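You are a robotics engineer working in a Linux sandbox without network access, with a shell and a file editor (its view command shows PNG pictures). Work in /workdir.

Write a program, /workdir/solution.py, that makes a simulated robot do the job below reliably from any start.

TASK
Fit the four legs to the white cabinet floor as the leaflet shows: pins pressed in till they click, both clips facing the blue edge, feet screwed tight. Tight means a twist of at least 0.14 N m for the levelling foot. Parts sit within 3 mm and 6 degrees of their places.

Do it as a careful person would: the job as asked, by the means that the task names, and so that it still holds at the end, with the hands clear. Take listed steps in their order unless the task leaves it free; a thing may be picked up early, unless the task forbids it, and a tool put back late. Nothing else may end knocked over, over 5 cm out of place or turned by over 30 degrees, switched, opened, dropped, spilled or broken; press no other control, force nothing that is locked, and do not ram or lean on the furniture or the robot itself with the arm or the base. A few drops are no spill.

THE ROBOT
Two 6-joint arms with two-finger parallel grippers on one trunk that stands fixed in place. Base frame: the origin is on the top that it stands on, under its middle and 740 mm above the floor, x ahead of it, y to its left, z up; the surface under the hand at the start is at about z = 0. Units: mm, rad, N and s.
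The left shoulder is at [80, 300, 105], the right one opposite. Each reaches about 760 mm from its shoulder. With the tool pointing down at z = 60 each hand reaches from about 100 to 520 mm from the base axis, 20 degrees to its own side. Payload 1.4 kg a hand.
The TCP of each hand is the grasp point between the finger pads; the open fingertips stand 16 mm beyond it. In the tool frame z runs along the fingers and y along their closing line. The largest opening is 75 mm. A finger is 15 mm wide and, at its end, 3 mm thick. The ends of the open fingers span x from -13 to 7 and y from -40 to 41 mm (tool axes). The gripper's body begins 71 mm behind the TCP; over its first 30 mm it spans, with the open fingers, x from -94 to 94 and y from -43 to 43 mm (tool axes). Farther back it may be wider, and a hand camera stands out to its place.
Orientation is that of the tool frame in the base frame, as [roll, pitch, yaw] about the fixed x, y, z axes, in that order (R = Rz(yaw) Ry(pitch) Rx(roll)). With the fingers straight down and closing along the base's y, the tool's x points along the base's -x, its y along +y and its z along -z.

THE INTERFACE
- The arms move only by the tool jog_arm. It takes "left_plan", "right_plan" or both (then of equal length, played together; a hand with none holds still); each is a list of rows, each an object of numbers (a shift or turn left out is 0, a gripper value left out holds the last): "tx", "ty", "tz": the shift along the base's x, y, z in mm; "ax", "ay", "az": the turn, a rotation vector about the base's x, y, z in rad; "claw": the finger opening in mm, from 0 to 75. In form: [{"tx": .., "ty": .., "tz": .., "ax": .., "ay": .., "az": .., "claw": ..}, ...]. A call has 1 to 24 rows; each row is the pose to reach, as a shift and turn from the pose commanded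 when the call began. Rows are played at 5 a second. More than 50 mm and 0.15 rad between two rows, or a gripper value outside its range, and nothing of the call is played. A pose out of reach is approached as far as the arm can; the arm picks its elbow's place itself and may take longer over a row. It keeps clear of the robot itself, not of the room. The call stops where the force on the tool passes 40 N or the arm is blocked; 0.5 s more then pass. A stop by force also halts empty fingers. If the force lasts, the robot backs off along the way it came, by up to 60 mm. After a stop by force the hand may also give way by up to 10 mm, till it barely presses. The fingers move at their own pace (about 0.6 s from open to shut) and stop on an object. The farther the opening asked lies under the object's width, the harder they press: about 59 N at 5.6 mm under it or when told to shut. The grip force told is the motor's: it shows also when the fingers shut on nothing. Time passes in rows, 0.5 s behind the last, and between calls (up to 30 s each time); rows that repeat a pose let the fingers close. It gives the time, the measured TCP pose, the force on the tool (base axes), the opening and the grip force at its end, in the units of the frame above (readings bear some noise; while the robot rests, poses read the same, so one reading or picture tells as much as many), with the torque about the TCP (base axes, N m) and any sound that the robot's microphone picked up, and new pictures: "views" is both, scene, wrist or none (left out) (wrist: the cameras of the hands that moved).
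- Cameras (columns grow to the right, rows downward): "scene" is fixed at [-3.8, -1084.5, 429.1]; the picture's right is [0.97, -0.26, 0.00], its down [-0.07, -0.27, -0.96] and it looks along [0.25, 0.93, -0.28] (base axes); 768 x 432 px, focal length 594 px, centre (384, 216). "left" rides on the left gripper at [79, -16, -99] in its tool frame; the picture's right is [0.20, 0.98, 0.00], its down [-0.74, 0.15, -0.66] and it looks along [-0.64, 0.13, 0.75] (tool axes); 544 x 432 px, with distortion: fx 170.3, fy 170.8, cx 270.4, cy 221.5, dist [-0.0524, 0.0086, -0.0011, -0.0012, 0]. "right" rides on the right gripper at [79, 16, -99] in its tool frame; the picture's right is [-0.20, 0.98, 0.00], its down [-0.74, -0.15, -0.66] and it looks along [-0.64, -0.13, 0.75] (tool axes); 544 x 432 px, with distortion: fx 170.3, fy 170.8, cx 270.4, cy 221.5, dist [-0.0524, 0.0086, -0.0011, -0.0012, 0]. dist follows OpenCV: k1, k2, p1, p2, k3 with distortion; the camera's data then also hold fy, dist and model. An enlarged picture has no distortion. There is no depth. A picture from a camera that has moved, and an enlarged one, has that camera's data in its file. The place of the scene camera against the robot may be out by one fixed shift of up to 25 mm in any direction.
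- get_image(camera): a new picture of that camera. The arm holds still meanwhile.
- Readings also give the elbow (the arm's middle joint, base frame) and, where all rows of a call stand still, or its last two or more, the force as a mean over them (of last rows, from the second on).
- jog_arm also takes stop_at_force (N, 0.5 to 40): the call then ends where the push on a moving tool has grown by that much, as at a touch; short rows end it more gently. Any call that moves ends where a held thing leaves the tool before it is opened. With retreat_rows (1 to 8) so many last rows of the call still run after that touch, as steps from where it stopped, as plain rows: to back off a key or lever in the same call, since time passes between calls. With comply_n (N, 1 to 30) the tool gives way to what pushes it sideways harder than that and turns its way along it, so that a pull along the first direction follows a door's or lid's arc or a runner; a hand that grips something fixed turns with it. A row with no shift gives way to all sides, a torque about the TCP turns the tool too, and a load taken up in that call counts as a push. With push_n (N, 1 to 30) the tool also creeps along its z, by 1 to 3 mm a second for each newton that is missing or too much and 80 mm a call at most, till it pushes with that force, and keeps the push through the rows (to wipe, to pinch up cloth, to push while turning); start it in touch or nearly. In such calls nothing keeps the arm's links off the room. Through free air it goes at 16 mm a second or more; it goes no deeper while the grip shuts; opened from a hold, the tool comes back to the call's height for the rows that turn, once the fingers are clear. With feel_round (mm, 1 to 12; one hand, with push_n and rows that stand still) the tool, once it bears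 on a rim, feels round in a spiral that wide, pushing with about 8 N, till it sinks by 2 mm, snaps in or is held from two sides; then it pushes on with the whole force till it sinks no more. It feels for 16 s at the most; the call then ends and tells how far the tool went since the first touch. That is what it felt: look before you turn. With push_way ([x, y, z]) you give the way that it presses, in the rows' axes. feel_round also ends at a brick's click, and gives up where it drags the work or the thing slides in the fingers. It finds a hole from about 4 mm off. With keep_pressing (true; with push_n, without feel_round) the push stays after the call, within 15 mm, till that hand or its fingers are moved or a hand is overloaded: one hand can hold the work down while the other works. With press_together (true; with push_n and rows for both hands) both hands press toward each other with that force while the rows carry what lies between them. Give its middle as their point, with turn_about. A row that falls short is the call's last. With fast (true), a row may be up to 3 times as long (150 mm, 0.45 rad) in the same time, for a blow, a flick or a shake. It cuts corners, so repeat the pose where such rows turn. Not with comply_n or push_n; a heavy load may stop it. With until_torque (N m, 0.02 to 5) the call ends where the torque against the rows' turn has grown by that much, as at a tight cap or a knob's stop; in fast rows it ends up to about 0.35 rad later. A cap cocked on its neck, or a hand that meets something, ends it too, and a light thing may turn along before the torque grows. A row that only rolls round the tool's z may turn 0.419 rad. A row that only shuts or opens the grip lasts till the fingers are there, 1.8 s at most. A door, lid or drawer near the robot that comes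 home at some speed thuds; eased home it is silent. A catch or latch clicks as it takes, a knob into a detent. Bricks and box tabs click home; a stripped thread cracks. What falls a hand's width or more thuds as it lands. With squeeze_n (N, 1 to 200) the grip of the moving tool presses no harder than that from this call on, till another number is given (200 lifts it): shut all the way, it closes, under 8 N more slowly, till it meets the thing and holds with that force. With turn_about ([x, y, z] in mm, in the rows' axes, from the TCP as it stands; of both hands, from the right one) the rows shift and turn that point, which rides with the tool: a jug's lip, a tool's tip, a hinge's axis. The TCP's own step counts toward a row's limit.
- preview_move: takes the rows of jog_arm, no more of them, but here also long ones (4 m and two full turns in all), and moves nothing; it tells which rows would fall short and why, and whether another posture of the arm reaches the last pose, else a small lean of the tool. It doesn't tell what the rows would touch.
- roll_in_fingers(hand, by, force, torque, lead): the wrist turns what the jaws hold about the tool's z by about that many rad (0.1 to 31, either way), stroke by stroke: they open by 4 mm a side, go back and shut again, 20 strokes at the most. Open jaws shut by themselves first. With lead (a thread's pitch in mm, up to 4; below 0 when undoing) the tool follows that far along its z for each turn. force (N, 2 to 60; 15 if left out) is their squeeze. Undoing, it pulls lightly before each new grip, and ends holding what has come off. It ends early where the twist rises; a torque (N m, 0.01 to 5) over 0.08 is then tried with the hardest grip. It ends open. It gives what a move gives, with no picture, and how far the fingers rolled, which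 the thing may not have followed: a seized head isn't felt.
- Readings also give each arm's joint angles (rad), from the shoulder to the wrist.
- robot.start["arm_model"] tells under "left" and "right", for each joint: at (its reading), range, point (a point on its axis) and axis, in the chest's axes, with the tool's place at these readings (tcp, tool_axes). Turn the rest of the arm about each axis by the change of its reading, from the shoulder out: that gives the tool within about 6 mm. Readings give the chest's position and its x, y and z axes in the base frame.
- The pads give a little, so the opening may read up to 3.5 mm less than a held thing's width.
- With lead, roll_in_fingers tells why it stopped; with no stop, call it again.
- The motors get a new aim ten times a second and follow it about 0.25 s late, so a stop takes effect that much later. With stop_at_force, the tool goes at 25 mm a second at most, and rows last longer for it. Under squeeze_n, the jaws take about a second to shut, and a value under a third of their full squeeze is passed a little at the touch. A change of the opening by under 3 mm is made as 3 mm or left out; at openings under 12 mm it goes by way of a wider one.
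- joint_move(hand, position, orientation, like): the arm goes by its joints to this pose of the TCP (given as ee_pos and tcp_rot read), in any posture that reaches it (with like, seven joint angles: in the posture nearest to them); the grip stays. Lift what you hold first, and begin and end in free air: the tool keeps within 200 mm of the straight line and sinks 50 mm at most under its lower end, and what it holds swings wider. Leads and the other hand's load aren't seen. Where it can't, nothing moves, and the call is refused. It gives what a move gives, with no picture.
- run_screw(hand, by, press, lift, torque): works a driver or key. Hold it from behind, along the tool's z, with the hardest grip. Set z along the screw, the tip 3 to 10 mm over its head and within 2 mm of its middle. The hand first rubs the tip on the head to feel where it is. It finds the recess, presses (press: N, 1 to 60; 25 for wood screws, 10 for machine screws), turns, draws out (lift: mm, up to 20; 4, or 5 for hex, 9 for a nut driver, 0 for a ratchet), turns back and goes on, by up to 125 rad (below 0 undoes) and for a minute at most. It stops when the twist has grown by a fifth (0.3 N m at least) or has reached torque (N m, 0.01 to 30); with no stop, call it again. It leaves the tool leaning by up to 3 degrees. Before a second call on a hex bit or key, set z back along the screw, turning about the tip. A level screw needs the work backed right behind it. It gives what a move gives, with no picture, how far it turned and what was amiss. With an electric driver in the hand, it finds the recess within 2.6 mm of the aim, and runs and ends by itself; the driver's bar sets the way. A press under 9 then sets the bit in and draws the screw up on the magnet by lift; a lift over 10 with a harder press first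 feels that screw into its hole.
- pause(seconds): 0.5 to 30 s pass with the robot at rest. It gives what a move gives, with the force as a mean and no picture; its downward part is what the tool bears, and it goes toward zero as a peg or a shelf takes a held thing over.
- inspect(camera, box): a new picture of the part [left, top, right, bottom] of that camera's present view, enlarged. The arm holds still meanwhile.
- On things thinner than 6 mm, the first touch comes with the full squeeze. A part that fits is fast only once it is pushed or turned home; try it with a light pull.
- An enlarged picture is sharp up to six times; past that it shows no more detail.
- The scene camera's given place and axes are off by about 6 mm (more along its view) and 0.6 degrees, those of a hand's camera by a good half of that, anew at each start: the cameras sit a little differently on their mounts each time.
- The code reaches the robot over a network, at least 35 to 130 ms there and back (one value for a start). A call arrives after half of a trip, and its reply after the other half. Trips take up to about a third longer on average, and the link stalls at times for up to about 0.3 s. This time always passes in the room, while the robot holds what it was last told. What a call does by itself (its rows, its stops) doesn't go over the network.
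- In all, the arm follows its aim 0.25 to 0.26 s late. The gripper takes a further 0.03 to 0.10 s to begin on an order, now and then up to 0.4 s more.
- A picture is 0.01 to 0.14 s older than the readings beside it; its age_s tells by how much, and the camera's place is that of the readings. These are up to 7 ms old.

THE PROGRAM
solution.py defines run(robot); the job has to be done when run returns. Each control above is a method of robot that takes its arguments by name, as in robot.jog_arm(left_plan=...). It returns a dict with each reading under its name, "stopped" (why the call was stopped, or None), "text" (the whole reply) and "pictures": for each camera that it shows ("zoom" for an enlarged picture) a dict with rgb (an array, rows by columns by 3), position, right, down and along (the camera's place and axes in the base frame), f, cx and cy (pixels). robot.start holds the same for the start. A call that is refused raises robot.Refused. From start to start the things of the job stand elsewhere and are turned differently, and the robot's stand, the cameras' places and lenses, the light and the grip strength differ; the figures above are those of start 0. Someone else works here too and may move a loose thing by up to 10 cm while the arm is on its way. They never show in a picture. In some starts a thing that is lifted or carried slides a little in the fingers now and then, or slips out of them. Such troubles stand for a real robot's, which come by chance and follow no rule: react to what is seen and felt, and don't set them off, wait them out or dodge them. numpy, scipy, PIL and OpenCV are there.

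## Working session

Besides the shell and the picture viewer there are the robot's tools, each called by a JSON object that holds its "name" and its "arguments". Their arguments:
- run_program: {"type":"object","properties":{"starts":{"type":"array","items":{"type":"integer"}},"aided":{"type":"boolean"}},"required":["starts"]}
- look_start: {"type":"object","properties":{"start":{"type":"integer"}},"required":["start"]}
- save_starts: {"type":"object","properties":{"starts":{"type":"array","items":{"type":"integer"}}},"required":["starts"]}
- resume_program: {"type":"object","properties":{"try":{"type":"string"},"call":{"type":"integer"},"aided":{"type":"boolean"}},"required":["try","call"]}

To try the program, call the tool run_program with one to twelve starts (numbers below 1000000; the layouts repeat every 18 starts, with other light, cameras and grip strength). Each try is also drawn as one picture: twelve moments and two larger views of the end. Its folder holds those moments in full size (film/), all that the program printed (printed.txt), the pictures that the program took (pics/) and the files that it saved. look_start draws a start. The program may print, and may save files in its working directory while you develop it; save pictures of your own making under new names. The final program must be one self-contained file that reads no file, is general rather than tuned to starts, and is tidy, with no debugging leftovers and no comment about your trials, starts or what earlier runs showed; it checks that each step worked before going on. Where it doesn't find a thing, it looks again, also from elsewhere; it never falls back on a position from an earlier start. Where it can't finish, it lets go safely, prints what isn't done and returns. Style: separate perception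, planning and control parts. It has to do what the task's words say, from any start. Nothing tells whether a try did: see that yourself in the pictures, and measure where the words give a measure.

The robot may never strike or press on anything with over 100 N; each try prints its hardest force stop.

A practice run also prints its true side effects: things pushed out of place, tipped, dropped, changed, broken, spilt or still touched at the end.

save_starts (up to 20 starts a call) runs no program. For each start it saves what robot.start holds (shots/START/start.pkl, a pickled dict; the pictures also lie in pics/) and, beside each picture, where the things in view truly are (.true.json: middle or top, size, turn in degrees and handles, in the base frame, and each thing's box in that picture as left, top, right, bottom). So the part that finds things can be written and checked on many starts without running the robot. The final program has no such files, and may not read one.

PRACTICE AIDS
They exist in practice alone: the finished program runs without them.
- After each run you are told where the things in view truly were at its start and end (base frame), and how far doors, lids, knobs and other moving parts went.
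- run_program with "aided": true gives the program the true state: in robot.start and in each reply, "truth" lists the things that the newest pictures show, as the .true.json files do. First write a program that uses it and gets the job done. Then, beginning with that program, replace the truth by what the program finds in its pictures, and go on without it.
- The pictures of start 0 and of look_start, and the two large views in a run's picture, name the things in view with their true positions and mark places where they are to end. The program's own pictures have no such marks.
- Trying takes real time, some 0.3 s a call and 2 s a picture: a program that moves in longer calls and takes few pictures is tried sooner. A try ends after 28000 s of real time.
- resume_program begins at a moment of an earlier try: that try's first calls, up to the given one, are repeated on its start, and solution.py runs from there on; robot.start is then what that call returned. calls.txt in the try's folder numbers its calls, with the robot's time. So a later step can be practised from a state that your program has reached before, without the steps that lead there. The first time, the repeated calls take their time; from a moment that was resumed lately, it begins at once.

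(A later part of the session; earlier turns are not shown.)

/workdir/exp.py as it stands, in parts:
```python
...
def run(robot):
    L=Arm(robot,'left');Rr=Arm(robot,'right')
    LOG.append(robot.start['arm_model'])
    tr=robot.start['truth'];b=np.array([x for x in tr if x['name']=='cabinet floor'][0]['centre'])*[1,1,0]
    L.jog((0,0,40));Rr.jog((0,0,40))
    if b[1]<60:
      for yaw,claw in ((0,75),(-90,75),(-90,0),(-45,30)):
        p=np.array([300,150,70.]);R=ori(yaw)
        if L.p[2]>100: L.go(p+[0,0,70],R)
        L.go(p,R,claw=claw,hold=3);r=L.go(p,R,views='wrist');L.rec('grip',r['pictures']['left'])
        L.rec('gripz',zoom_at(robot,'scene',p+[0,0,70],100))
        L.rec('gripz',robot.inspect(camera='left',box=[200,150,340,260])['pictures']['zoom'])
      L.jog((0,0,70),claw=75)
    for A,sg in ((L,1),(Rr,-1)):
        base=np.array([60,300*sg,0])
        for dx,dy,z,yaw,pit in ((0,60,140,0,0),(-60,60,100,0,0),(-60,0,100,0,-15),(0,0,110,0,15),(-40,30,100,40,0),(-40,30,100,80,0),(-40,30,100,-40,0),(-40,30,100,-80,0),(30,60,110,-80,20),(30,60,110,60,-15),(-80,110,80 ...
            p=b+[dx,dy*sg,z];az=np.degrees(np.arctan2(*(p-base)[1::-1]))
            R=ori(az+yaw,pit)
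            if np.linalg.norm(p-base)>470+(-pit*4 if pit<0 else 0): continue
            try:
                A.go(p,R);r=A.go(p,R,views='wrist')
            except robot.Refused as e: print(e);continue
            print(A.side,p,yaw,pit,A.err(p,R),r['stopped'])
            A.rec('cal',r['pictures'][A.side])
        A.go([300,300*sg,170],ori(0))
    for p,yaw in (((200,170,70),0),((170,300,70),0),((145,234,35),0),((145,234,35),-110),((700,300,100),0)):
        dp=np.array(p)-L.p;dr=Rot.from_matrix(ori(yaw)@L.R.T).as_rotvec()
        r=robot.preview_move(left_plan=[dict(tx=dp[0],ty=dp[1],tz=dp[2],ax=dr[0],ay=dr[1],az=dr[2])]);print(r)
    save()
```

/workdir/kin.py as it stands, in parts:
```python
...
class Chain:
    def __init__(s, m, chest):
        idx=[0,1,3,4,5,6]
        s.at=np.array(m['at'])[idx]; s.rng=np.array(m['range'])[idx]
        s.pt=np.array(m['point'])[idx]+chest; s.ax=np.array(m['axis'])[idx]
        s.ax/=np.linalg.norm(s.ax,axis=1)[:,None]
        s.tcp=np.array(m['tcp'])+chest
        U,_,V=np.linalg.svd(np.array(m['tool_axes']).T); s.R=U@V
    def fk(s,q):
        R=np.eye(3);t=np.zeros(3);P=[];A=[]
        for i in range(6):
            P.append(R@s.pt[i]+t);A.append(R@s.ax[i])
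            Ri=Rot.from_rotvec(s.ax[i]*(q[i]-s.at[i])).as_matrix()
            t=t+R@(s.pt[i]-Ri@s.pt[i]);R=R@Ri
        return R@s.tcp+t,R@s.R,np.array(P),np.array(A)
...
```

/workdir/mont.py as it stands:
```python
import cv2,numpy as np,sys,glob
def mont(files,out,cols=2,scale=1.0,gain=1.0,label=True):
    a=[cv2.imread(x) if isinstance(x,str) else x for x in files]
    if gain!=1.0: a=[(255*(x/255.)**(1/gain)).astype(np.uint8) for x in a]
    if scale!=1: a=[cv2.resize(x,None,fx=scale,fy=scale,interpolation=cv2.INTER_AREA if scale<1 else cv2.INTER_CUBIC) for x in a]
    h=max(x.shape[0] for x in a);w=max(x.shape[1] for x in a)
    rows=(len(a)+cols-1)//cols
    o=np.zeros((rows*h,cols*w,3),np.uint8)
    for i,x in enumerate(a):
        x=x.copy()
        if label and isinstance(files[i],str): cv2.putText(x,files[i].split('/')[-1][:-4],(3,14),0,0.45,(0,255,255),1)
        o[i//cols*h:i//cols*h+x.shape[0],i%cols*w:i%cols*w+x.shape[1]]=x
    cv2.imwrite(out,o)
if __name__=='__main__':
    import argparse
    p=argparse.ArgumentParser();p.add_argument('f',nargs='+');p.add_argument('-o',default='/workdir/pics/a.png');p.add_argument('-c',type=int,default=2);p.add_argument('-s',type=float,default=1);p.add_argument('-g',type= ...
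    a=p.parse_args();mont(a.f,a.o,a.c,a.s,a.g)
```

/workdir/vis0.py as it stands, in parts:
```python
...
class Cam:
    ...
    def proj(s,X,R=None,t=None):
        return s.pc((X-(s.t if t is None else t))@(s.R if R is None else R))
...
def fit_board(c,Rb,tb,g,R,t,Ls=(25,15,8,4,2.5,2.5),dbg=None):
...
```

View /workdir/pics/a.png

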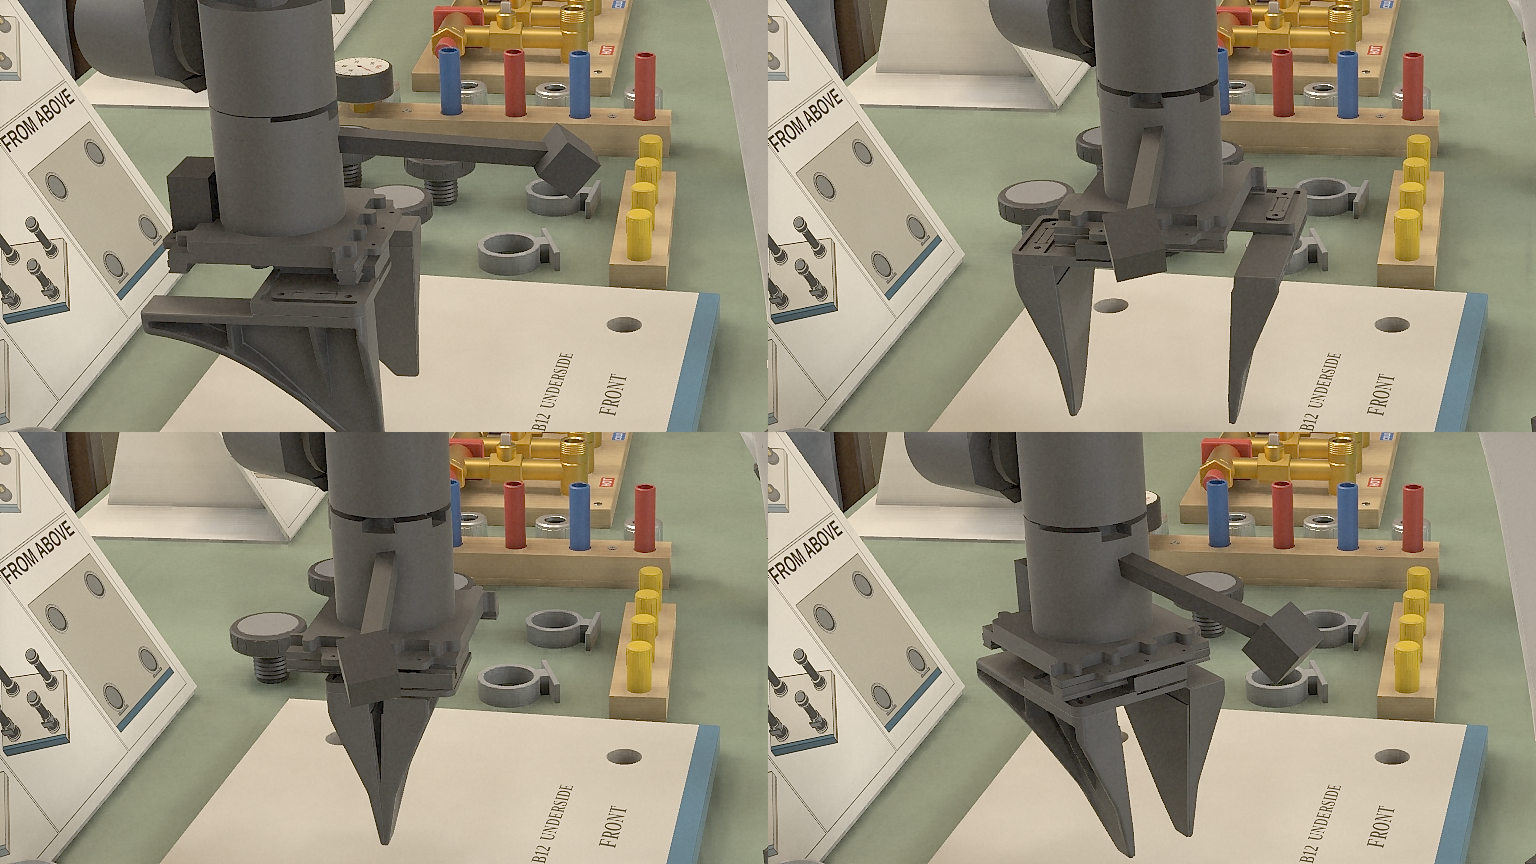

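View /workdir/pics/b.png

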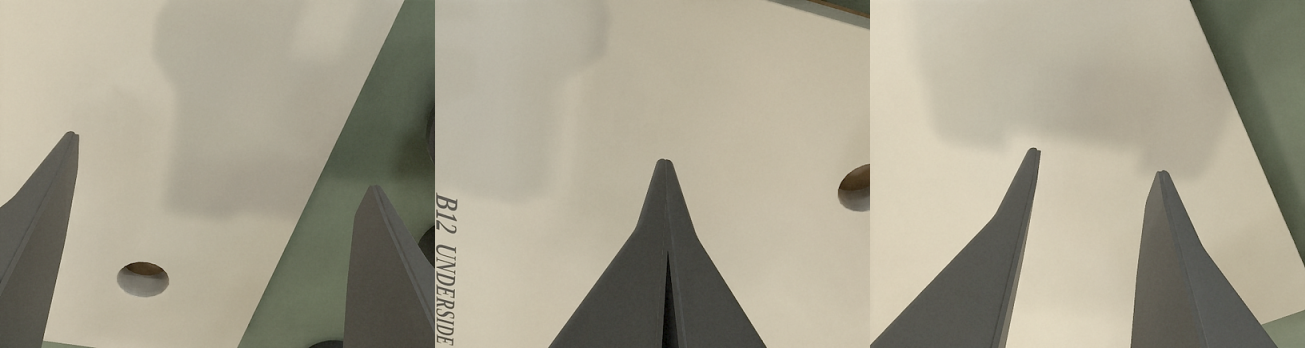

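```bash
cd /workdir && cat > an4.py <<'EOF'
import pickle,sys,os
from vis0 import *
from kin import Chain
np.set_printoptions(precision=2,suppress=True,linewidth=190)
G=[135,124.25,135,85,85,10.15]
ALL={}
for run in ('005_start12','006_start13','006_start5','006_start9','006_start16'):
    L=pickle.load(open(f'runs/{run}/log.pkl','rb'))
    b=[x for x in L[1]['truth'] if x['name']=='cabinet floor'][0]
    Rb=Rot.from_euler('z',b['yaw']+90,degrees=True).as_matrix();tb=np.array([*b['centre'][:2],0])+Rb@[1,0,0]
    for side in ('left','right'):
        ch=Chain(L[0][side],np.array([0,0,105.]));D=[]
        for d in L[1:]:
            if d['side']!=side or d['tag']=='gripz': continue
            c=Cam(d['pic'])
            try: R,t,o=fit_board(c,Rb,tb,G,c.R,c.t)
            except Exception as e: print(e);continue
            if o['sd'].max()>1 or o['rms']>.17 or len(o['ii'])<.75*o['nall'] or (o['K']>3).sum()<15: continue
            q=np.array(d[side+'_joint angles'])[[0,1,3,4,5,6]]
            p,Rt,Pj,Aj=ch.fk(q)
            m=[(Pj[1]+Pj[2])/2,(Pj[2]+Pj[3])/2,Pj[4],(Pj[5]*.7+p*.3)];ms=[1.4,1.0,.45,1.0];first=[1,2,3,5]
            tau=np.array([sum(mm*9.81*np.cross(x-Pj[j],[0,0,-1])@Aj[j]/1000 for x,mm,f in zip(m,ms,first) if f>=j) for j in range(6)])
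            D.append(dict(q=q,P=Pj,A=Aj,tau=tau,R=R,t=t,cR=c.R,ct=c.t,p=np.array(d[side+'_ee_pos']),Rr=Rot.from_euler('xyz',d[side+'_tcp_rot']).as_matrix(),sd=o['sd']))
        if D: ALL[run,side]=D;print(run,side,len(D))
pickle.dump(ALL,open('cal.pkl','wb'))
EOF
python3 an4.py; cat > an5.py <<'EOF'
import pickle,sys,os
from vis0 import *
np.set_printoptions(precision=2,suppress=True,linewidth=190)
ALL=pickle.load(open('cal.pkl','rb'))
def mount(side):
    s=1 if side=='left' else -1
    M=np.array([[.2*s,.98,0],[-.74,.15*s,-.66],[-.64,.13*s,.75]]).T;U,_,V=np.linalg.svd(M)
    return U@V,np.array([79,-16*s,-99.])
for key,D in ALL.items():
    print(key,'given mount',np.mean([d['Rr'].T@(d['ct']-d['p']) for d in D],0),np.std([d['Rr'].T@(d['ct']-d['p']) for d in D],0),np.degrees(Rot.from_matrix([d['Rr'].T@d['cR']@mount(key[1])[0].T for d in D]).as_rotvec().mean(0)),np.degrees(Rot.from_matrix([d['Rr'].T@d['cR']@mount(key[1])[0].T for d in D]).as_rotvec().std(0)))
    # tcp error with nominal mount
    Rm,tm=mount(key[1])
    E=np.array([np.r_[d['t']-d['R']@Rm.T@tm-d['p'],np.degrees(Rot.from_matrix(d['R']@Rm.T@d['Rr'].T).as_rotvec())] for d in D])
    print('   tcp err',E.mean(0),E.std(0))
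def pose(x,d,side):
    Rm,tm=mount(side)
    dl=x[:6]/200+x[12:18]*d['tau']/200
    R=d['Rr']@Rot.from_rotvec(x[6:9]/200).as_matrix()@Rm;t=d['p']+d['Rr']@(tm+x[9:12])
    for j in range(5,-1,-1):
        Q=Rot.from_rotvec(d['A'][j]*dl[j]).as_matrix();R=Q@R;t=d['P'][j]+Q@(t-d['P'][j])
    Q=Rot.from_rotvec(x[21:24]/200).as_matrix()
    return Q@R,d['P'][0]+Q@(t-d['P'][0])+x[18:21]
for name,pri in (('offsets',np.r_[[10]*6,[1.5]*3,[3]*3,[1e-3]*6,5,5,5,[1e-3]*3]),('all',np.r_[[10]*6,[1.5]*3,[3]*3,[3]*6,5,5,5,[5]*3])):
  print(name)
  for key,D in ALL.items():
    def res(x):
        r=[]
        for d in D:
            R2,t2=pose(x,d,key[1]);r.append(np.r_[t2-d['t'],Rot.from_matrix(R2@d['R'].T).as_rotvec()*200])
        return np.r_[np.concatenate(r)/.4,x/pri]
    r=least_squares(res,np.zeros(24));x=r.x
    e=r.fun[:-24].reshape(-1,6)*.4
    print(key[0][9:],key[1][0],'off',np.degrees(x[:6]/200),'m',np.degrees(x[6:9]/200),x[9:12],'k',np.degrees(x[13:17]/200),'b',x[18:21],np.degrees(x[21:]/200),'rms',e[:,:3].std().round(2),e[:,3:].std().round(2))
EOF
python3 an5.py
```

```text
005_start12 left 22
006_start13 left 16
006_start13 right 12
006_start5 left 13
006_start5 right 7
006_start9 left 14
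006_start9 right 2
006_start16 left 14
006_start16 right 14
('005_start12', 'left') given mount [ 78.55 -15.68 -98.72] [0.67 0.57 0.16] [ 0.04  0.03 -0.21] [0.04 0.05 0.04]
   tcp err [ 2.12  0.37 -3.43 -1.65  2.45 -0.89] [1.76 3.48 1.3  1.1  0.78 0.13]
('006_start13', 'left') given mount [ 78.29 -16.71 -98.7 ] [0.48 0.55 0.17] [ 0.03  0.07 -0.22] [0.04 0.04 0.04]
   tcp err [ 1.25  1.7  -5.81  1.31 -0.01 -0.66] [0.68 1.02 0.9  0.28 0.18 0.11]
('006_start13', 'right') given mount [  79.17   17.77 -100.14] [0.98 0.55 0.3 ] [-0.04  0.06  0.18] [0.05 0.05 0.04]
   tcp err [  7.73 -19.49  -3.5   -3.28   4.06  -0.22] [1.87 3.51 3.72 1.14 0.38 0.34]
('006_start5', 'left') given mount [ 79.79 -16.83 -98.8 ] [0.44 0.59 0.17] [ 0.04  0.11 -0.23] [0.05 0.03 0.04]
   tcp err [ 5.62  3.41 -1.98  2.46  0.95 -5.22] [1.21 2.06 1.52 0.75 0.88 0.25]
('006_start5', 'right') given mount [  78.14   15.67 -100.14] [0.7  1.11 0.35] [-0.03  0.05  0.22] [0.04 0.02 0.03]
   tcp err [ 1.45 -3.88 -3.64 -0.91  1.51 -3.03] [2.12 1.16 0.73 0.21 0.36 0.21]
('006_start9', 'left') given mount [ 79.58 -16.23 -98.95] [0.32 0.52 0.3 ] [ 0.06  0.12 -0.2 ] [0.05 0.05 0.04]
   tcp err [ 0.64 -3.91  3.78  1.76 -3.3  -3.59] [2.68 2.91 1.77 0.7  0.78 0.6 ]
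('006_start9', 'right') given mount [  78.47   15.04 -100.14] [0.44 0.11 0.09] [-0.04  0.1   0.22] [0.04 0.03 0.02]
   tcp err [-0.21 -1.85 -4.29 -1.21  0.91 -1.99] [1.73 0.21 0.22 0.17 0.27 0.04]
('006_start16', 'left') given mount [ 78.42 -16.5  -98.89] [0.32 0.55 0.12] [ 0.02  0.08 -0.16] [0.04 0.04 0.03]
   tcp err [-7.69 -7.01  3.29 -1.67 -2.36  1.84] [2.02 1.58 1.5  0.35 0.55 0.17]
('006_start16', 'right') given mount [  79.39   17.28 -100.04] [0.75 0.56 0.16] [-0.04  0.06  0.27] [0.04 0.03 0.03]
   tcp err [-12.98  14.32   4.25   3.65  -2.29  -2.59] [4.57 2.14 2.48 0.59 0.84 0.18]
offsets
12 l off [-1.25 -0.13  0.22  2.39 -1.99 -2.12] m [ 0.29 -0.14  0.07] [-2.85  0.57  2.57] k [ 0.  0.  0. -0.] b [ 9.78 -1.96 -2.43] [ 0. -0.  0.] rms 0.51 0.58
13 l off [ 0.03  0.02  0.61  0.4   0.89 -0.57] m [ 0.01 -0.14  0.1 ] [-0.91 -0.94  1.78] k [0. 0. 0. 0.] b [ 2.27 -2.09 -2.09] [ 0. -0. -0.] rms 0.5 0.62
13 r off [-0.65  0.59  1.46  3.09 -1.15 -0.43] m [-0.46  0.11  0.03] [ 0.51 -0.41 -2.64] k [ 0.  0.  0. -0.] b [17.33 -3.72  1.66] [-0. -0. -0.] rms 0.52 0.75
5 l off [ 0.67 -0.16  0.23  2.26  0.92 -4.5 ] m [0.15 0.01 0.18] [-2.5  -2.08 -1.  ] k [0. 0. 0. 0.] b [11.04 -2.79 -3.89] [ 0. -0. -0.] rms 0.46 0.68
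5 r off [-0.91 -0.29  1.33  0.12 -0.58  2.25] m [-0.02  0.26  0.02] [-2.65  0.2  -0.75] k [0. 0. 0. 0.] b [ 0.61  1.59 -0.35] [-0. -0. -0.] rms 0.45 0.54
9 l off [ 0.05  0.02 -0.49 -2.11  2.44 -3.74] m [-0.55  0.18  0.09] [ 1.77 -0.26 -4.62] k [-0.  0.  0.  0.] b [-11.41  -8.16  -2.23] [-0. -0. -0.] rms 0.38 0.52
9 r off [-0.3  -0.75  1.25  0.14 -0.11  1.68] m [-0.04  0.79  0.1 ] [-4.32 -1.96  2.04] k [-0.  0.  0.  0.] b [-1.48 -0.8  -2.65] [-0.  0. -0.] rms 0.1 0.19
16 l off [ 0.19  0.14 -0.28 -2.99  0.61  2.  ] m [ 0.12  0.43 -0.02] [ 1.94 -0.94 -5.41] k [0. 0. 0. 0.] b [-14.94   1.69  -0.87] [ 0. -0. -0.] rms 0.37 0.6
16 r off [ 0.4   0.42 -0.27 -4.77  0.35  2.99] m [-0.33  0.19  0.04] [-1.18  0.63 -4.62] k [ 0.  0.  0. -0.] b [-21.72  -5.15   2.69] [-0. -0.  0.] rms 0.48 0.44
all
12 l off [-1.03 -0.03 -0.79  2.16 -2.4  -2.21] m [ 0.27 -0.14  0.04] [-2.82  0.5   1.48] k [0.02 0.3  0.38 0.54] b [11.42 -0.79 -2.74] [ 0.36 -0.55  0.26] rms 0.33 0.37
13 l off [ 0.02  0.22  1.21  0.4   0.23 -0.59] m [ 0.01 -0.18  0.07] [-0.87 -0.78  4.04] k [ 0.01 -0.11  0.59  0.18] b [ 4.33 -1.18 -0.31] [ 0.24 -0.78 -0.01] rms 0.39 0.36
13 r off [-0.42  0.7   0.67  3.55 -1.86 -0.32] m [-0.35  0.03  0.04] [ 0.04 -0.87  0.11] k [0.03 0.03 0.74 0.38] b [19.56 -5.37  1.88] [-0.11 -0.69 -0.11] rms 0.39 0.46
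5 l off [ 0.64 -0.15 -0.44  2.63  0.67 -4.35] m [ 0.21 -0.04  0.19] [-2.46 -1.87  2.16] k [0.06 0.1  0.62 0.72] b [13.36 -3.1  -2.94] [-0.24 -0.67 -0.16] rms 0.37 0.42
5 r off [-0.73 -0.43  1.08  0.22 -0.95  2.28] m [0.06 0.26 0.03] [-2.55  0.13  1.12] k [ 0.03 -0.05  0.57  0.58] b [1.12 0.18 0.74] [-0.21 -0.22 -0.18] rms 0.4 0.31
9 l off [ 0.24  0.27 -0.19 -1.66  2.55 -3.49] m [-0.51  0.07  0.09] [ 1.88 -0.06 -2.  ] k [ 0.05 -0.07  0.52  0.67] b [-8.9  -8.64 -1.96] [-0.43 -0.81 -0.06] rms 0.34 0.35
9 r off [-0.33 -0.45  0.53  0.3  -0.32  1.6 ] m [0.04 0.56 0.09] [-3.77 -1.66  1.76] k [-0.15  0.14  0.11  0.05] b [-1.6  -0.75 -2.31] [-1.47  0.57 -0.08] rms 0.08 0.16
16 l off [ 0.27  0.22 -0.29 -2.58  0.23  2.2 ] m [ 0.13  0.37 -0.03] [ 2.   -0.69 -3.  ] k [ 0.06 -0.02  0.43  0.65] b [-12.11   1.97  -0.88] [-0.19 -0.87 -0.07] rms 0.3 0.43
16 r off [ 0.37  0.3  -0.06 -4.67  0.02  3.1 ] m [-0.3   0.19  0.04] [-1.29  0.43 -3.17] k [ 0.04 -0.06  0.36  0.39] b [-20.3   -5.71   3.07] [ 0.06 -0.44  0.09] rms 0.43 0.38
```

```bash
cd /workdir
cat > an6.py <<'EOF'
exec(open('an5.py').read().split("for key,D in ALL.items():\n    print")[0])
exec("def pose"+open('an5.py').read().split("def pose")[1].split("for name,pri")[0])
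keys=[k for k in ALL if len(ALL[k])>5]
pri=np.r_[[3,3,3,10,10,10],[1.2]*3,[2.5]*3,[1e-3,.1,.1,.1,.1,1e-3],20,20,5,[.7]*3]
sh=[1,2,3,13,14,15,16,18,20,22,11]
def full(z,i):
    x=z[len(sh)+24*i:len(sh)+24*i+24].copy();x[sh]+=z[:len(sh)];return x
def res(z):
    r=[]
    for i,k in enumerate(keys):
        x=full(z,i)
        for d in ALL[k]:
            R2,t2=pose(x,d,k[1]);r.append(np.r_[t2-d['t'],Rot.from_matrix(R2@d['R'].T).as_rotvec()*200]/.4)
    return np.r_[np.concatenate(r),z[len(sh):]/np.tile(pri,len(keys)),z[:len(sh)]/np.array([20,20,20,20,20,20,20,20,20,20,.1])]
z=np.zeros(len(sh)+24*len(keys))
r=least_squares(res,z,max_nfev=4);z=r.x
print(dict(zip(sh,z[:len(sh)].round(2))))
n=sum(len(ALL[k]) for k in keys);e=r.fun[:6*n].reshape(-1,6)*.4;print(e.std(0))
for i,k in enumerate(keys):
    x=full(z,i);print(k[0][9:],k[1][0],'off',np.degrees(x[:6]/200),'m',np.degrees(x[6:9]/200),x[9:12],'b',x[18:21],np.degrees(x[21:]/200))
print(np.mean([d['sd'] for k in keys for d in ALL[k]],0))
EOF
time python3 an6.py; python3 - <<'EOF'
import re
t=open('/workdir/runs/006_start13/printed.txt').read()
for l in t.split('\n'):
    if l.startswith("{'stopped"): print(l[:l.index("'truth'")][:400])
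EOF
```

```text
{1: np.float64(0.08), 2: np.float64(-0.0), 3: np.float64(0.06), 13: np.float64(0.05), 14: np.float64(0.13), 15: np.float64(0.13), 16: np.float64(-0.06), 18: np.float64(0.04), 20: np.float64(0.0), 22: np.float64(-0.18), 11: np.float64(-0.11)}
[8.15 4.53 4.66 4.88 4.91 6.21]
12 l off [-0.06  0.09 -0.01  0.13 -0.2  -0.18] m [0.18 0.1  0.1 ] [-0.3   0.48 -0.42] b [0.54 0.37 0.31] [-0.29  0.1   0.06]
13 l off [ 0.01  0.05  0.   -0.01  0.08 -0.07] m [-0.05 -0.01  0.05] [-0.03  0.09  0.01] b [ 0.15  0.04 -0.1 ] [ 0.06 -0.07 -0.01]
13 r off [-0.42  0.02  0.08  0.27 -0.04 -0.13] m [-0.04  0.18 -0.01] [-0.2  -0.7  -0.67] b [ 0.88 -0.5   0.51] [ 0.18  0.17 -0.42]
5 l off [ 0.13  0.06 -0.01  0.12  0.12 -0.46] m [-0.04  0.06  0.34] [-0.19  0.75 -0.37] b [0.7  0.35 0.28] [-0.02  0.03 -0.13]
5 r off [-0.12  0.03  0.01  0.05 -0.03  0.13] m [-0.01  0.02  0.11] [-0.09  0.12 -0.17] b [ 0.05 -0.    0.06] [ 0.02 -0.02 -0.12]
9 l off [ 0.3  -0.03 -0.02 -0.08  0.21 -0.26] m [-0.17 -0.07  0.23] [0.12 0.12 0.07] b [-0.14 -0.13 -0.21] [ 0.2  -0.21 -0.3 ]
16 l off [ 0.13 -0.03 -0.01 -0.11 -0.05  0.28] m [-0.02 -0.08 -0.14] [ 0.15 -0.77  0.17] b [-0.68 -0.46 -0.32] [ 0.1  -0.22 -0.13]
16 r off [ 0.36  0.01 -0.06 -0.21 -0.11  0.4 ] m [-0.04 -0.16  0.21] [0.15 1.07 0.39] b [-1.11  0.51 -0.49] [-0.13 -0.25  0.36]
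[0.19 0.17 0.13 0.23 0.25 0.17]
{'stopped': None, 'text': 'every row is in reach', 'every row is in reach': '', 
{'stopped': None, 'text': "left hand would fall short: row 1 (row 1: the arm would meet the robot's body; short by 18.0 mm and 0.0 rad; no clear posture reaches the last pose from here; it does with the tool turned by [0.0, 0.262, 0.0] rad about the base axes)", 'left hand would fall short': "row 1 (row 1: the arm would meet the robot's body; short by 18.0 mm and 0.0 rad; no clear posture reaches 
{'stopped': None, 'text': 'every row is in reach', 'every row is in reach': '', 
{'stopped': None, 'text': "left hand would fall short: row 1 (row 1: the arm would meet the robot's body; short by 38.0 mm and 0.332 rad; no clear posture reaches the last pose from here)", 'left hand would fall short': "row 1 (row 1: the arm would meet the robot's body; short by 38.0 mm and 0.332 rad; no clear posture reaches the last pose from here)", 
{'stopped': None, 'text': 'left hand would fall short: row 1 (row 1: joint 4 at its end (1 is at the shoulder); short by 304.0 mm and 0.0 rad; no clear posture reaches the last pose from here)', 'left hand would fall short': 'row 1 (row 1: joint 4 at its end (1 is at the shoulder); short by 304.0 mm and 0.0 rad; no clear posture reaches the last pose from here)', 
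real	0m33.242s
user	0m29.159s
sys	0m0.216s
```

```bash
cd /workdir && sed -i 's/^r=least_squares(res,z,max_nfev=4);z=r.x/from scipy.optimize import approx_fprime\nfor it in range(3):\n    J=approx_fprime(z,res,1e-4);z=z-np.linalg.lstsq(J,res(z),rcond=None)[0]\nclass r: fun=res(z)/' an6.py && time python3 an6.py
```

```text
{1: np.float64(0.52), 2: np.float64(1.1), 3: np.float64(0.09), 13: np.float64(0.12), 14: np.float64(-0.08), 15: np.float64(1.91), 16: np.float64(2.35), 18: np.float64(1.0), 20: np.float64(-0.61), 22: np.float64(-2.24), 11: np.float64(0.0)}
[0.42 0.42 0.24 0.35 0.35 0.47]
12 l off [-1.21 -0.03  0.69  2.24 -2.39 -2.21] m [ 0.27 -0.15  0.03] [-2.8   0.48  1.14] b [11.5  -0.82 -3.45] [ 0.34 -0.57  0.07]
13 l off [ 0.04  0.13  0.8   0.39  0.32 -0.59] m [ 0.03 -0.13  0.06] [-0.82 -0.83  4.24] b [ 4.33 -1.4  -0.18] [ 0.16 -0.76 -0.  ]
13 r off [-0.39  0.53  0.83  3.74 -1.9  -0.21] m [-0.36  0.1   0.04] [ 0.01 -1.02 -0.65] b [20.6  -5.38 -0.14] [-0.08 -0.77 -0.02]
5 l off [ 0.75 -0.09  0.15  2.58  0.58 -4.4 ] m [ 0.19 -0.03  0.15] [-2.43 -1.95  1.45] b [13.41 -2.79 -3.39] [-0.13 -0.68 -0.04]
5 r off [-0.81 -0.23  0.64  0.6  -0.98  2.36] m [0.04 0.24 0.02] [-2.55  0.05  1.37] b [ 1.77  0.22 -0.83] [-0.01 -0.4  -0.04]
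9 l off [ 0.22  0.21 -0.26 -1.83  2.52 -3.58] m [-0.5   0.1   0.06] [ 1.86 -0.15 -1.97] b [-9.28 -8.67 -1.24] [-0.34 -0.7  -0.01]
16 l off [ 0.27  0.2  -0.18 -2.73  0.24  2.15] m [ 0.14  0.39 -0.02] [ 2.03 -0.69 -2.87] b [-12.65   1.97  -0.12] [-0.1  -0.76 -0.02]
16 r off [ 0.38  0.47 -0.15 -4.8  -0.03  3.08] m [-0.27  0.2   0.02] [-1.18  0.41 -2.37] b [-20.7   -5.8    4.45] [ 0.12 -0.49  0.02]
[0.19 0.17 0.13 0.23 0.25 0.17]
real	0m32.564s
user	0m25.015s
sys	0m0.321s
```

```bash
mkdir -p /workdir/src && cd /workdir/src && cat > 10_geometry.py <<'EOF'
import itertools

import cv2
import numpy as np
from scipy.ndimage import gaussian_filter1d
from scipy.optimize import linear_sum_assignment
from scipy.spatial.transform import Rotation

# ======================================================================================
# Geometry
# ======================================================================================

UP = np.array([0.0, 0.0, 1.0])
TOOL_DOWN = np.diag([-1.0, 1.0, -1.0])
LEVER = 200.0  # mm per rad, to weigh turns against shifts


def turn(vector):
    return Rotation.from_rotvec(vector).as_matrix()


def turn_vector(matrix):
    return Rotation.from_matrix(matrix).as_rotvec()


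def pose(rotation=np.eye(3), position=(0.0, 0.0, 0.0)):
    rotation, position = np.asarray(rotation, float), np.asarray(position, float)
    out = np.zeros(np.broadcast_shapes(rotation.shape[:-2], position.shape[:-1]) + (4, 4))
    out[..., :3, :3], out[..., :3, 3], out[..., 3, 3] = rotation, position, 1.0
    return out


def upright(position, yaw=0.0):
    return pose(turn(UP * yaw), position)


def shifted(frame, shift):
    return pose(frame[..., :3, :3], frame[..., :3, 3] + np.asarray(shift, float))


def nudged(frame, step):
    """The frame shifted by step[:3] and turned about its origin by step[3:] / LEVER."""
    return pose(turn(step[3:] / LEVER) @ frame[:3, :3], frame[:3, 3] + step[:3])


def difference(a, b):
    """The step that nudges frame b onto frame a."""
    spin = turn_vector(a[..., :3, :3] @ np.swapaxes(b[..., :3, :3], -1, -2))
    return np.concatenate([a[..., :3, 3] - b[..., :3, 3], LEVER * spin], -1)


def carry(frame, points):
    return points @ np.swapaxes(frame[..., :3, :3], -1, -2) + frame[..., None, :3, 3]


def inverse(frame):
    return np.linalg.inv(frame)


def unit(vectors):
    return vectors / (np.linalg.norm(vectors, axis=-1, keepdims=True) + 1e-12)


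def orthonormal(matrix):
    u, _, v = np.linalg.svd(matrix)
    return u @ v


def yaw_of(frame):
    return np.arctan2(frame[1, 0] - frame[0, 1], frame[0, 0] + frame[1, 1])


def tilt_of(frame):
    return np.degrees(np.arccos(np.clip(frame[2, 2], -1, 1)))


def wrapped(angle):
    return (angle + np.pi) % (2 * np.pi) - np.pi


def hand_axes(yaw, lean=0.0):
    """Fingers down, closing level; a positive lean swings the wrist toward the camera's side."""
    yaw, lean = np.broadcast_arrays(yaw, lean)
    return Rotation.from_euler("ZY", np.stack([yaw, -lean], -1)).as_matrix() @ TOOL_DOWN


def gauss_newton(residual, x, rounds, step=1e-3):
    for _ in range(rounds):
        r = residual(x)
        jacobian = np.stack([(residual(x + step * e) - r) / step for e in np.eye(len(x))], 1)
        x = x - np.linalg.lstsq(jacobian, r, rcond=None)[0]
    return x


class Kinematics:
    """One arm's chain, with the corrections that turn its readings into true poses."""

    JOINTS = [0, 1, 3, 4, 5, 6]
    # Joint offsets, sag per N m, camera mount, stand: expected values and their spread.
    EXPECTED = np.array([0, 0.5, 1.1, 0, 0, 0] + [0.1, 0, 1.9, 2.2] + [0] * 6 + [0, 0, 0, 0, -2.2, 0])
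    SPREAD = np.array([2.5, 1.5, 2, 10, 8, 10] + [0.1, 0.1, 0.6, 0.6] + [2.3] * 3 + [1.1] * 3
                      + [18, 10, 3, 0.8, 0.6, 0.4])

    def __init__(self, start, side):
        model, chest = start["arm_model"][side], np.array(start["chest position"], float)
        self.sign = 1.0 if side == "left" else -1.0
        self.home = np.array(model["at"])[self.JOINTS]
        self.limits = np.array(model["range"])[self.JOINTS]
        self.points = np.array(model["point"])[self.JOINTS] + chest
        self.axes = unit(np.array(model["axis"])[self.JOINTS])
        self.tool = pose(orthonormal(np.array(model["tool_axes"]).T), np.array(model["tcp"]) + chest)
        self.base = self.points[0, :2]
        self.cross = np.cross(self.axes[:, None], np.eye(3)).transpose(0, 2, 1)
        s = self.sign
        view = np.array([[0.204 * s, 0.979, 0], [-0.738, 0.153 * s, -0.657], [-0.643, 0.134 * s, 0.754]])
        self.nominal_mount = pose(orthonormal(view.T), [79, -16 * s, -99])
        self.set_errors(self.EXPECTED)

    def set_errors(self, errors):
        self.errors = errors
        self.mount = nudged(self.nominal_mount, errors[10:16])
        self.stand = nudged(pose(position=self.points[0]), errors[16:]) @ pose(position=-self.points[0])

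    def links(self, q):
        """How each link is displaced from its place at the start, for joint angles q."""
        angle = (np.asarray(q) - self.home)[..., None, None]
        spin = np.eye(3) + np.sin(angle) * self.cross + (1 - np.cos(angle)) * (self.cross @ self.cross)
        out = pose(spin, self.points - (spin @ self.points[..., None])[..., 0])
        for i in range(1, 6):
            out[..., i, :, :] = out[..., i - 1, :, :] @ out[..., i, :, :]
        return out

    def joint_lines(self, links):
        spin = links[..., :3, :3]
        return ((spin @ self.points[..., None])[..., 0] + links[..., :3, 3],
                (spin @ self.axes[..., None])[..., 0])

    def bent(self, q):
        """The angles that the joints truly stand at when they read q."""
        links = self.links(q)
        p, a = self.joint_lines(links)
        tcp = (links[..., 5, :, :] @ self.tool)[..., :3, 3]
        centres = np.stack([(p[..., 1, :] + p[..., 2, :]) / 2, (p[..., 2, :] + p[..., 3, :]) / 2,
                            p[..., 4, :], 0.7 * p[..., 5, :] + 0.3 * tcp], -2)
        borne = np.array([[1.4, 1, 0.45, 1], [0, 1, 0.45, 1], [0, 0, 0.45, 1], [0, 0, 0, 1]]) * 9.81e-3
        moment = borne @ centres - borne.sum(1)[:, None] * p[..., 1:5, :]
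        out = q + self.errors[:6] / LEVER
        out[..., 1:5] += (np.cross(moment, -UP) * a[..., 1:5, :]).sum(-1) * self.errors[6:10] / LEVER
        return out

    def read_pose(self, q):
        return self.links(q)[..., 5, :, :] @ self.tool

    def true_links(self, q):
        return self.stand @ self.links(self.bent(q))

    def true_pose(self, q, reading=None):
        out = self.true_links(q)[..., 5, :, :] @ self.tool
        return out if reading is None else out @ inverse(self.read_pose(q)) @ reading

    def solve(self, targets, margin=0.03):
        """Joint readings for true tool poses, and which of these are within reach."""
        goal = inverse(self.stand) @ np.asarray(targets).reshape(-1, 4, 4)
        q = self._closed_form(goal)
        for _ in range(3):
            links = self.links(q)
            p, a = self.joint_lines(links)
            now = links[:, 5] @ self.tool
            miss = difference(goal, now)
            jac = np.concatenate([np.cross(a, now[:, None, :3, 3] - p), LEVER * a], -1)
            step = np.linalg.solve(jac @ jac.transpose(0, 2, 1) + np.eye(6), jac @ miss[..., None])
            q = q + np.clip(step[..., 0], -0.2, 0.2)
        q = 2 * q - self.bent(q)
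        inside = (q > self.limits[:, 0] + margin) & (q < self.limits[:, 1] - margin)
        return q, inside.all(1) & (np.linalg.norm(miss, axis=1) < 1.0) & (q[:, 2] > 0.42)

    def _closed_form(self, goal):
        """Elbow-up angles for a turret, three parallel joints and a two-axis wrist."""
        p, a = self.points, self.axes
        centre = p[5] + a[5] * ((p[4] - p[5]) @ a[5])
        motion = goal @ inverse(self.tool)
        wrist = carry(motion, centre[None])[:, 0]
        swing = wrapped(np.arctan2(*(wrist[:, :2] - self.base).T[::-1])
                        - np.arctan2(*(centre[:2] - self.base)[::-1]))
        axes = np.stack([a[1], a[4], np.cross(a[1], a[4])], 1)
        rest = axes.T @ turn(-swing[:, None] * UP) @ motion[:, :3, :3] @ axes
        pitch, side, roll = Rotation.from_matrix(rest).as_euler("XYZ").T

        def flat(point):
            return np.hypot(*(point[..., :2] - self.base).T) + 1j * point[..., 2]

        upper, fore = flat(p[2]) - flat(p[1]), flat(p[3]) - flat(p[2])
        span = flat(wrist) - (flat(centre) - flat(p[3])) * np.exp(-1j * pitch) - flat(p[1])
        far = np.clip(np.abs(span), 60, abs(upper) + abs(fore) - 1)
        lift = np.arccos(np.clip((far ** 2 + abs(upper) ** 2 - abs(fore) ** 2) / (2 * far * abs(upper)), -1, 1))
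        new_upper = abs(upper) * np.exp(1j * (np.angle(span) + lift))
        first, second = -np.angle(new_upper / upper), -np.angle((span - new_upper) / fore)
        return self.home + np.stack([swing * a[0, 2], first, second - first, pitch - second, side,
                                     roll * np.sign(axes[:, 2] @ a[5])], 1)
EOF
cd /workdir && python3 - <<'EOF'
import pickle,time
exec(open('src/10_geometry.py').read())
np.set_printoptions(precision=3,suppress=True,linewidth=170)
for s in (0,12):
  d=pickle.load(open(f'shots/{s}/start.pkl','rb'))
  for side in ('left','right'):
    k=Kinematics(d,side)
    rng=np.random.default_rng(0)
    q=np.c_[rng.uniform(-1.5,1.5,3000),rng.uniform(-.4,1.1,3000),rng.uniform(.5,2.3,3000),rng.uniform(.5,1.5,3000),rng.uniform(1,2.1,3000),rng.uniform(-2,2,3000)]
    T=k.true_pose(q);t0=time.time();q2,ok=k.solve(T);print(time.time()-t0,ok.mean(),np.abs(q2-q)[ok].max(), np.abs(difference(k.true_pose(q2),T))[ok].max())
    p=d['pictures'][side];print(turn_vector(Rotation.from_euler('xyz',d[side+'_tcp_rot']).as_matrix()@k.nominal_mount[:3,:3]@np.array([p['right'],p['down'],p['along']]))*57.3)
print(hand_axes(0.,.3), hand_axes(np.array([0.,1]),.3).shape)
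EOF
```

```text
0.30218505859375 0.996 0.07874242210776591 0.07829370811055014
[-0.011  0.045  0.08 ]
0.2619645595550537 0.996 0.07208329852336351 0.07836546969156188
[-0.045  0.008 -0.025]
0.24292230606079102 0.996 0.06626904469107098 0.07833082556226145
[ 0.054 -0.055  0.075]
0.15750765800476074 0.996 0.0672479913187736 0.07829610747990046
[0.011 0.059 0.004]
[[-0.955  0.     0.296]
 [ 0.     1.     0.   ]
 [-0.296  0.    -0.955]] (2, 3, 3)
```

```bash
cd /workdir/src && cat > x_core.py <<'EOF'
import pickle,time,sys
np.set_printoptions(precision=2,suppress=True,linewidth=170)
LOG=[];OUT=open('out.txt','w')
def say(*a): print(*a,file=OUT,flush=True)
def save(): pickle.dump(LOG,open('log.pkl','wb'))
class XHand:
    def __init__(s,robot,side):
        s.robot=robot;s.side=side;s.kin=Kinematics(robot.start,side);s.update(robot.start);s.obs=[];s.fix=np.eye(4)
    def update(s,r):
        s.r=r;g=lambda k:r[s.side+'_'+k]
        s.reading=pose(Rotation.from_euler('xyz',g('tcp_rot')).as_matrix(),g('ee_pos'))
        s.q=np.array(g('joint angles'))[Kinematics.JOINTS];s.gap=g('finger_gap');s.force=np.array(g('contact_force'));s.torque=np.array(g('wrist_torque'));s.grip=g('finger_force')
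        return r
    @property
    def pose(s): return s.fix@s.kin.true_pose(s.q,s.reading)
    def rows(s,targets):
        q,ok=s.kin.solve(inverse(s.fix)@np.array([s.pose]+list(targets)))
        if not ok[1:].all(): say('unreachable',np.array(targets)[-1][:3,3])
        T=s.kin.read_pose(q);d=difference(T[1:],T[0]);d[:,3:]/=LEVER
        return d
    def play(s,d,claw=None,**kw):
        rows=[dict(zip(('tx','ty','tz','ax','ay','az'),map(float,x))) for x in d]
        if claw is not None:
            for x in rows: x['claw']=float(claw)
        return s.update(s.robot.jog_arm(**{s.side+'_plan':rows},**kw))
    def line(s,T,step=30,hold=0,**kw):
        A=s.pose;d=difference(T,A);n=max(1,int(np.ceil(max(np.linalg.norm(d[:3])/step,np.linalg.norm(d[3:])/LEVER/.13))))
        return s.play(s.rows([nudged(A,d*k/n) for k in list(range(1,n+1))+[n]*hold]),**kw)
    def arc(s,T,**kw):
        q=s.kin.solve(inverse(s.fix)@T)[0][0]
        P=s.fix@s.kin.true_pose(s.q+np.linspace(0,1,41)[:,None]*(q-s.q));d=difference(P[1:],P[:-1])
        n=int(np.ceil(max(np.linalg.norm(d[:,:3],axis=1).max()*40/40,np.linalg.norm(d[:,3:],axis=1).max()*40/LEVER/.13,1)))
        P=s.fix@s.kin.true_pose(s.q+np.linspace(0,1,n+1)[1:,None]*(q-s.q))
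        for i in range(0,n,22): r=s.play(s.rows(P[i:i+22]),**kw)
        return r
    def settle(s,T,tol=.5,n=4):
        for i in range(n):
            e=difference(s.pose,T)
            if np.linalg.norm(e[:3])<tol and np.linalg.norm(e[3:])<1.5: break
            s.line(T)
        say('  settle',i,difference(s.pose,T))
    def cam(s): return s.pose@s.kin.mount
    def wide(s,tag='wide'):
        p=s.robot.get_image(camera=s.side);s.truth=p.get('truth');p=p['pictures'][s.side];s.rec(tag,p);return p
    def zoom(s,P,half,tag='zoom'):
        c=Cam(s.robot.start['pictures'][s.side]);T=s.cam();u,v=c.proj(P,T[:3,:3],T[:3,3]);h=max(36,half*170/np.linalg.norm(P-T[:3,3]))
        r=s.robot.inspect(camera=s.side,box=[int(u-h*1.25),int(v-h),int(u+h*1.25),int(v+h)]);s.truth=r.get('truth');s.rec(tag,r['pictures']['zoom'])
    def scene(s,P,half,tag='scene'):
        c=s.robot.start['pictures']['scene'];d=P-c['position']
        u=c['cx']+c['f']*(d@c['right'])/(d@c['along']);v=c['cy']+c['f']*(d@c['down'])/(d@c['along']);h=max(36,half*c['f']/(d@c['along']))
        r=s.robot.inspect(camera='scene',box=[int(max(0,u-h*16/9)),int(max(0,v-h)),int(min(768,u+h*16/9)),int(min(432,v+h))]);s.truth=r.get('truth');s.rec(tag,r['pictures']['zoom'])
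    def rec(s,tag,p): LOG.append(dict(tag=tag,pic=p,cam=s.cam(),pose=s.pose,gap=s.gap,side=s.side,truth=s.truth,errors=s.kin.errors,q=s.q,reading=s.reading))
    def board(s,B,add=True):
        p=s.wide();T=s.cam();R,t,o=fit_board(Cam(p),B[:3,:3],B[:3,3],[135,124.25,135,85,85,10.15],T[:3,:3],T[:3,3],Ls=(25,15,8,4,2.5,2.5) if len(s.obs)<2 else (6,4,2.5,2.5))
        M=pose(R,t);good=o['sd'].max()<1 and o['rms']<.2
        say('  board',good,difference(M,T),o['sd'].max().round(2),o['rms'].round(2),len(o['ii']),o['nall'])
        LOG[-1]['meas']=M if good else None
        if good and add:
            s.obs.append((s.q,s.reading,M));k=s.kin
            def res(x):
                k.set_errors(x);Q=np.array([o[0] for o in s.obs])
                return np.r_[difference(k.true_pose(Q,np.array([o[1] for o in s.obs]))@k.mount,np.array([o[2] for o in s.obs])).ravel()/.4,(x-k.EXPECTED)/k.SPREAD]
            k.set_errors(gauss_newton(res,k.errors,3))
        return M
    def st(s,tag=''):
        r=s.r;extra={k:v for k,v in r.items() if not k.startswith(('left_','right_','chest','text','truth','pictures','time_s','left j','right j')) and v is not None}
        say(tag,'t',r['time_s'],'p',s.pose[:3,3],'tilt',np.degrees(turn_vector(s.pose[:3,:3]@TOOL_DOWN)),'F',s.force,'T',s.torque,'gap',s.gap,s.grip,extra)
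def things(tr,name): return [x for x in tr if x['name']==name]
def near(tr,name,p):
    c=things(tr,name);x=min(c,key=lambda x:np.linalg.norm(np.array(x['centre'][:2])-p[:2])) if c else None
    return x and (x['centre'],x['tilt'],x['yaw'],x['foot_top_z'])
def HT(p,yaw,lean=0): return pose(hand_axes(np.radians(yaw),np.radians(lean)),p)
def board_truth(tr):
    b=things(tr,'cabinet floor')[0];B=upright([*b['centre'][:2],0],np.radians(b['yaw']+90));return shifted(B,B[:3,0])
def calibrate(H,B):
    b=B[:3,3];base=np.r_[H.kin.base,0];sg=H.kin.sign
    H.line(shifted(H.pose,[0,0,40]))
    for dx,dy,z,yaw,lean in ((-30,40,130,0,0),(-40,30,100,70,0),(-40,30,100,-70,0),(0,0,110,0,20),(-60,100,80,0,-10)):
        p=b+[dx,dy*sg,z];az=np.degrees(np.arctan2(*(p-base)[1::-1]));H.arc(HT(p,az+yaw,lean));H.board(B)
EOF
cat > ../exp.py <<'EOF'
def run(robot):
    H=XHand(robot,'left');tr=robot.start['truth'];B=board_truth(tr);calibrate(H,B)
    try:
        holes=carry(B,np.array([[-85,85,18],[85,85,18],[-85,-85,18],[85,-85,18.]]))
        p=np.array(things(tr,'leg socket')[0]['centre'])*[1,1,0];yaw=-20
        H.line(shifted(H.pose,[0,0,40]))
        H.arc(HT(p+[0,0,110],yaw));H.line(HT(p+[0,0,75],yaw),claw=60);H.zoom(p+[0,0,20],40,'socket_table')
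        T=HT(p+[0,0,35],yaw);H.line(T);H.settle(T);H.zoom(p+[0,0,20],40,'socket_open');H.st('pre')
        H.play(np.zeros((1,6)),claw=0);H.st('grip');H.zoom(p+[0,0,20],40,'socket_grip')
        H.line(shifted(T,[0,0,60]));H.st('lift')
        H.arc(HT(holes[0]+[60,-60,60],-90,-35));H.scene(H.pose[:3,3]+[0,0,-5],40,'socket_scene')
        h=holes[0];yaw=-45
        T=HT(h+[0,0,65],yaw);H.arc(T);H.settle(T);H.board(B);H.zoom(h+[0,0,30],45,'socket_hover');say(near(H.truth,'leg socket',h),h)
        T=HT(h+[0,0,39],yaw);H.line(T);H.settle(T,.3,6);H.zoom(h+[0,0,20],45,'socket_low');say(near(H.truth,'leg socket',h))
        for z in (35,32,29,26,23,20,17,14):
            H.line(HT(h+[0,0,z],yaw),stop_at_force=15);H.st('down%d'%z)
            if H.r['stopped']: say(H.r['text']);break
        H.zoom(h+[0,0,20],45,'socket_in');say(near(H.truth,'leg socket',h),board_truth(H.truth)[:3,3])
        H.play(np.zeros((5,6)),push_n=20);H.st('push');say(H.r['text'])
        H.zoom(h+[0,0,20],45,'socket_in');say(near(H.truth,'leg socket',h),board_truth(H.truth)[:3,3])
        H.play(np.zeros((1,6)));H.st('still')
        H.play(np.zeros((1,6)),claw=60);H.st('open')
        H.line(shifted(H.pose,[0,0,50]));H.st('up');H.zoom(h+[0,0,10],40,'socket_set');say(near(H.truth,'leg socket',h),board_truth(H.truth)[:3,3])
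    finally: save()
EOF
cd .. && cat > mkx.sh <<'EOF'
cd /workdir; cat vis0.py src/10_geometry.py src/x_core.py exp.py > solution.py
EOF
cat > showlog.py <<'EOF'
import pickle,sys,cv2
from mont import mont
L=[d for d in pickle.load(open(sys.argv[1]+'/log.pkl','rb')) if isinstance(d,dict) and d['tag']!='wide']
sel=[int(x) for x in sys.argv[4].split(',')] if len(sys.argv)>4 else range(len(L))
ims=[]
for i in sel:
    d=L[i];im=d['pic']['rgb'][...,::-1].copy()
    if im.shape[1]>600: im=im[:,112:656].copy()
    cv2.putText(im,f"{i} {d['tag']}",(3,20),0,.7,(0,255,255),2);ims.append(im)
mont(ims,'/workdir/pics/a.png',int(sys.argv[2]),float(sys.argv[3]),1.5)
EOF
sh mkx.sh
```

```text
(no output)
```

{"name": "run_program", "arguments": {"starts": [13], "aided": true}}

```text
start 13: the program ran to its end; ended at 56 s after 56 calls; force stops 0; side effects: none; picture: runs/007_start13/film.png
truly, at the start (base frame, mm): cabinet floor middle [288.0, 58.0, 9.0], turned -94.0 degrees; leg socket middle [216.0, 262.0, 18.0], turned -91.0 degrees; leg tube middle [354.0, 266.0, 40.0], turned -88.0 degrees; toe kick clip middle [277.0, -143.0, 7.0], turned -72.0 degrees; leg socket middle [206.0, 353.0, 18.0], turned -81.0 degrees; leg tube middle [367.0, 330.0, 40.0], turned -92.0 degrees; toe kick clip middle [257.0, -241.0, 7.0], turned -96.0 degrees; leg socket middle [289.0, 250.0, 18.0], turned -94.0 degrees; leg tube middle [443.0, 240.0, 40.0], turned -107.0 degrees; leg socket middle [282.0, 356.0, 18.0], turned -83.0 degrees; leg tube middle [440.0, 301.0, 40.0], turned -60.0 degrees; locking pin middle [195.0, -116.0, 27.0], turned -90.0 degrees; levelling foot middle [359.0, -155.0, 19.0], turned -92.0 degrees; levelling foot middle [344.0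, -244.0, 19.0], turned -74.0 degrees; levelling foot middle [444.0, -157.0, 19.0], turned -95.0 degrees; levelling foot middle [419.0, -269.0, 19.0], turned -97.0 degrees
truly, at the end (base frame, mm): cabinet floor middle [288.0, 58.0, 9.0], turned -94.0 degrees; leg socket middle [210.0, 150.0, 25.0], turned -115.0 degrees; leg tube middle [354.0, 266.0, 40.0], turned -88.0 degrees; toe kick clip middle [277.0, -143.0, 7.0], turned -72.0 degrees; leg socket middle [206.0, 353.0, 18.0], turned -81.0 degrees; leg tube middle [367.0, 330.0, 40.0], turned -92.0 degrees; toe kick clip middle [257.0, -241.0, 7.0], turned -96.0 degrees; leg socket middle [289.0, 250.0, 18.0], turned -94.0 degrees; leg tube middle [443.0, 240.0, 40.0], turned -107.0 degrees; leg socket middle [282.0, 356.0, 18.0], turned -83.0 degrees; leg tube middle [440.0, 301.0, 40.0], turned -60.0 degrees; locking pin middle [195.0, -116.0, 27.0], turned -90.0 degrees; levelling foot middle [359.0, -155.0, 19.0], turned -92.0 degrees; locking pin middle [195.0, -162.0, 27.0], turned -90.0 degrees; levelling foot middle [344.0, -244.0, 19.0], turned -74.0 degrees; locking pin middle [195.0, -208.0, 27.0], turned -90.0 degrees
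```

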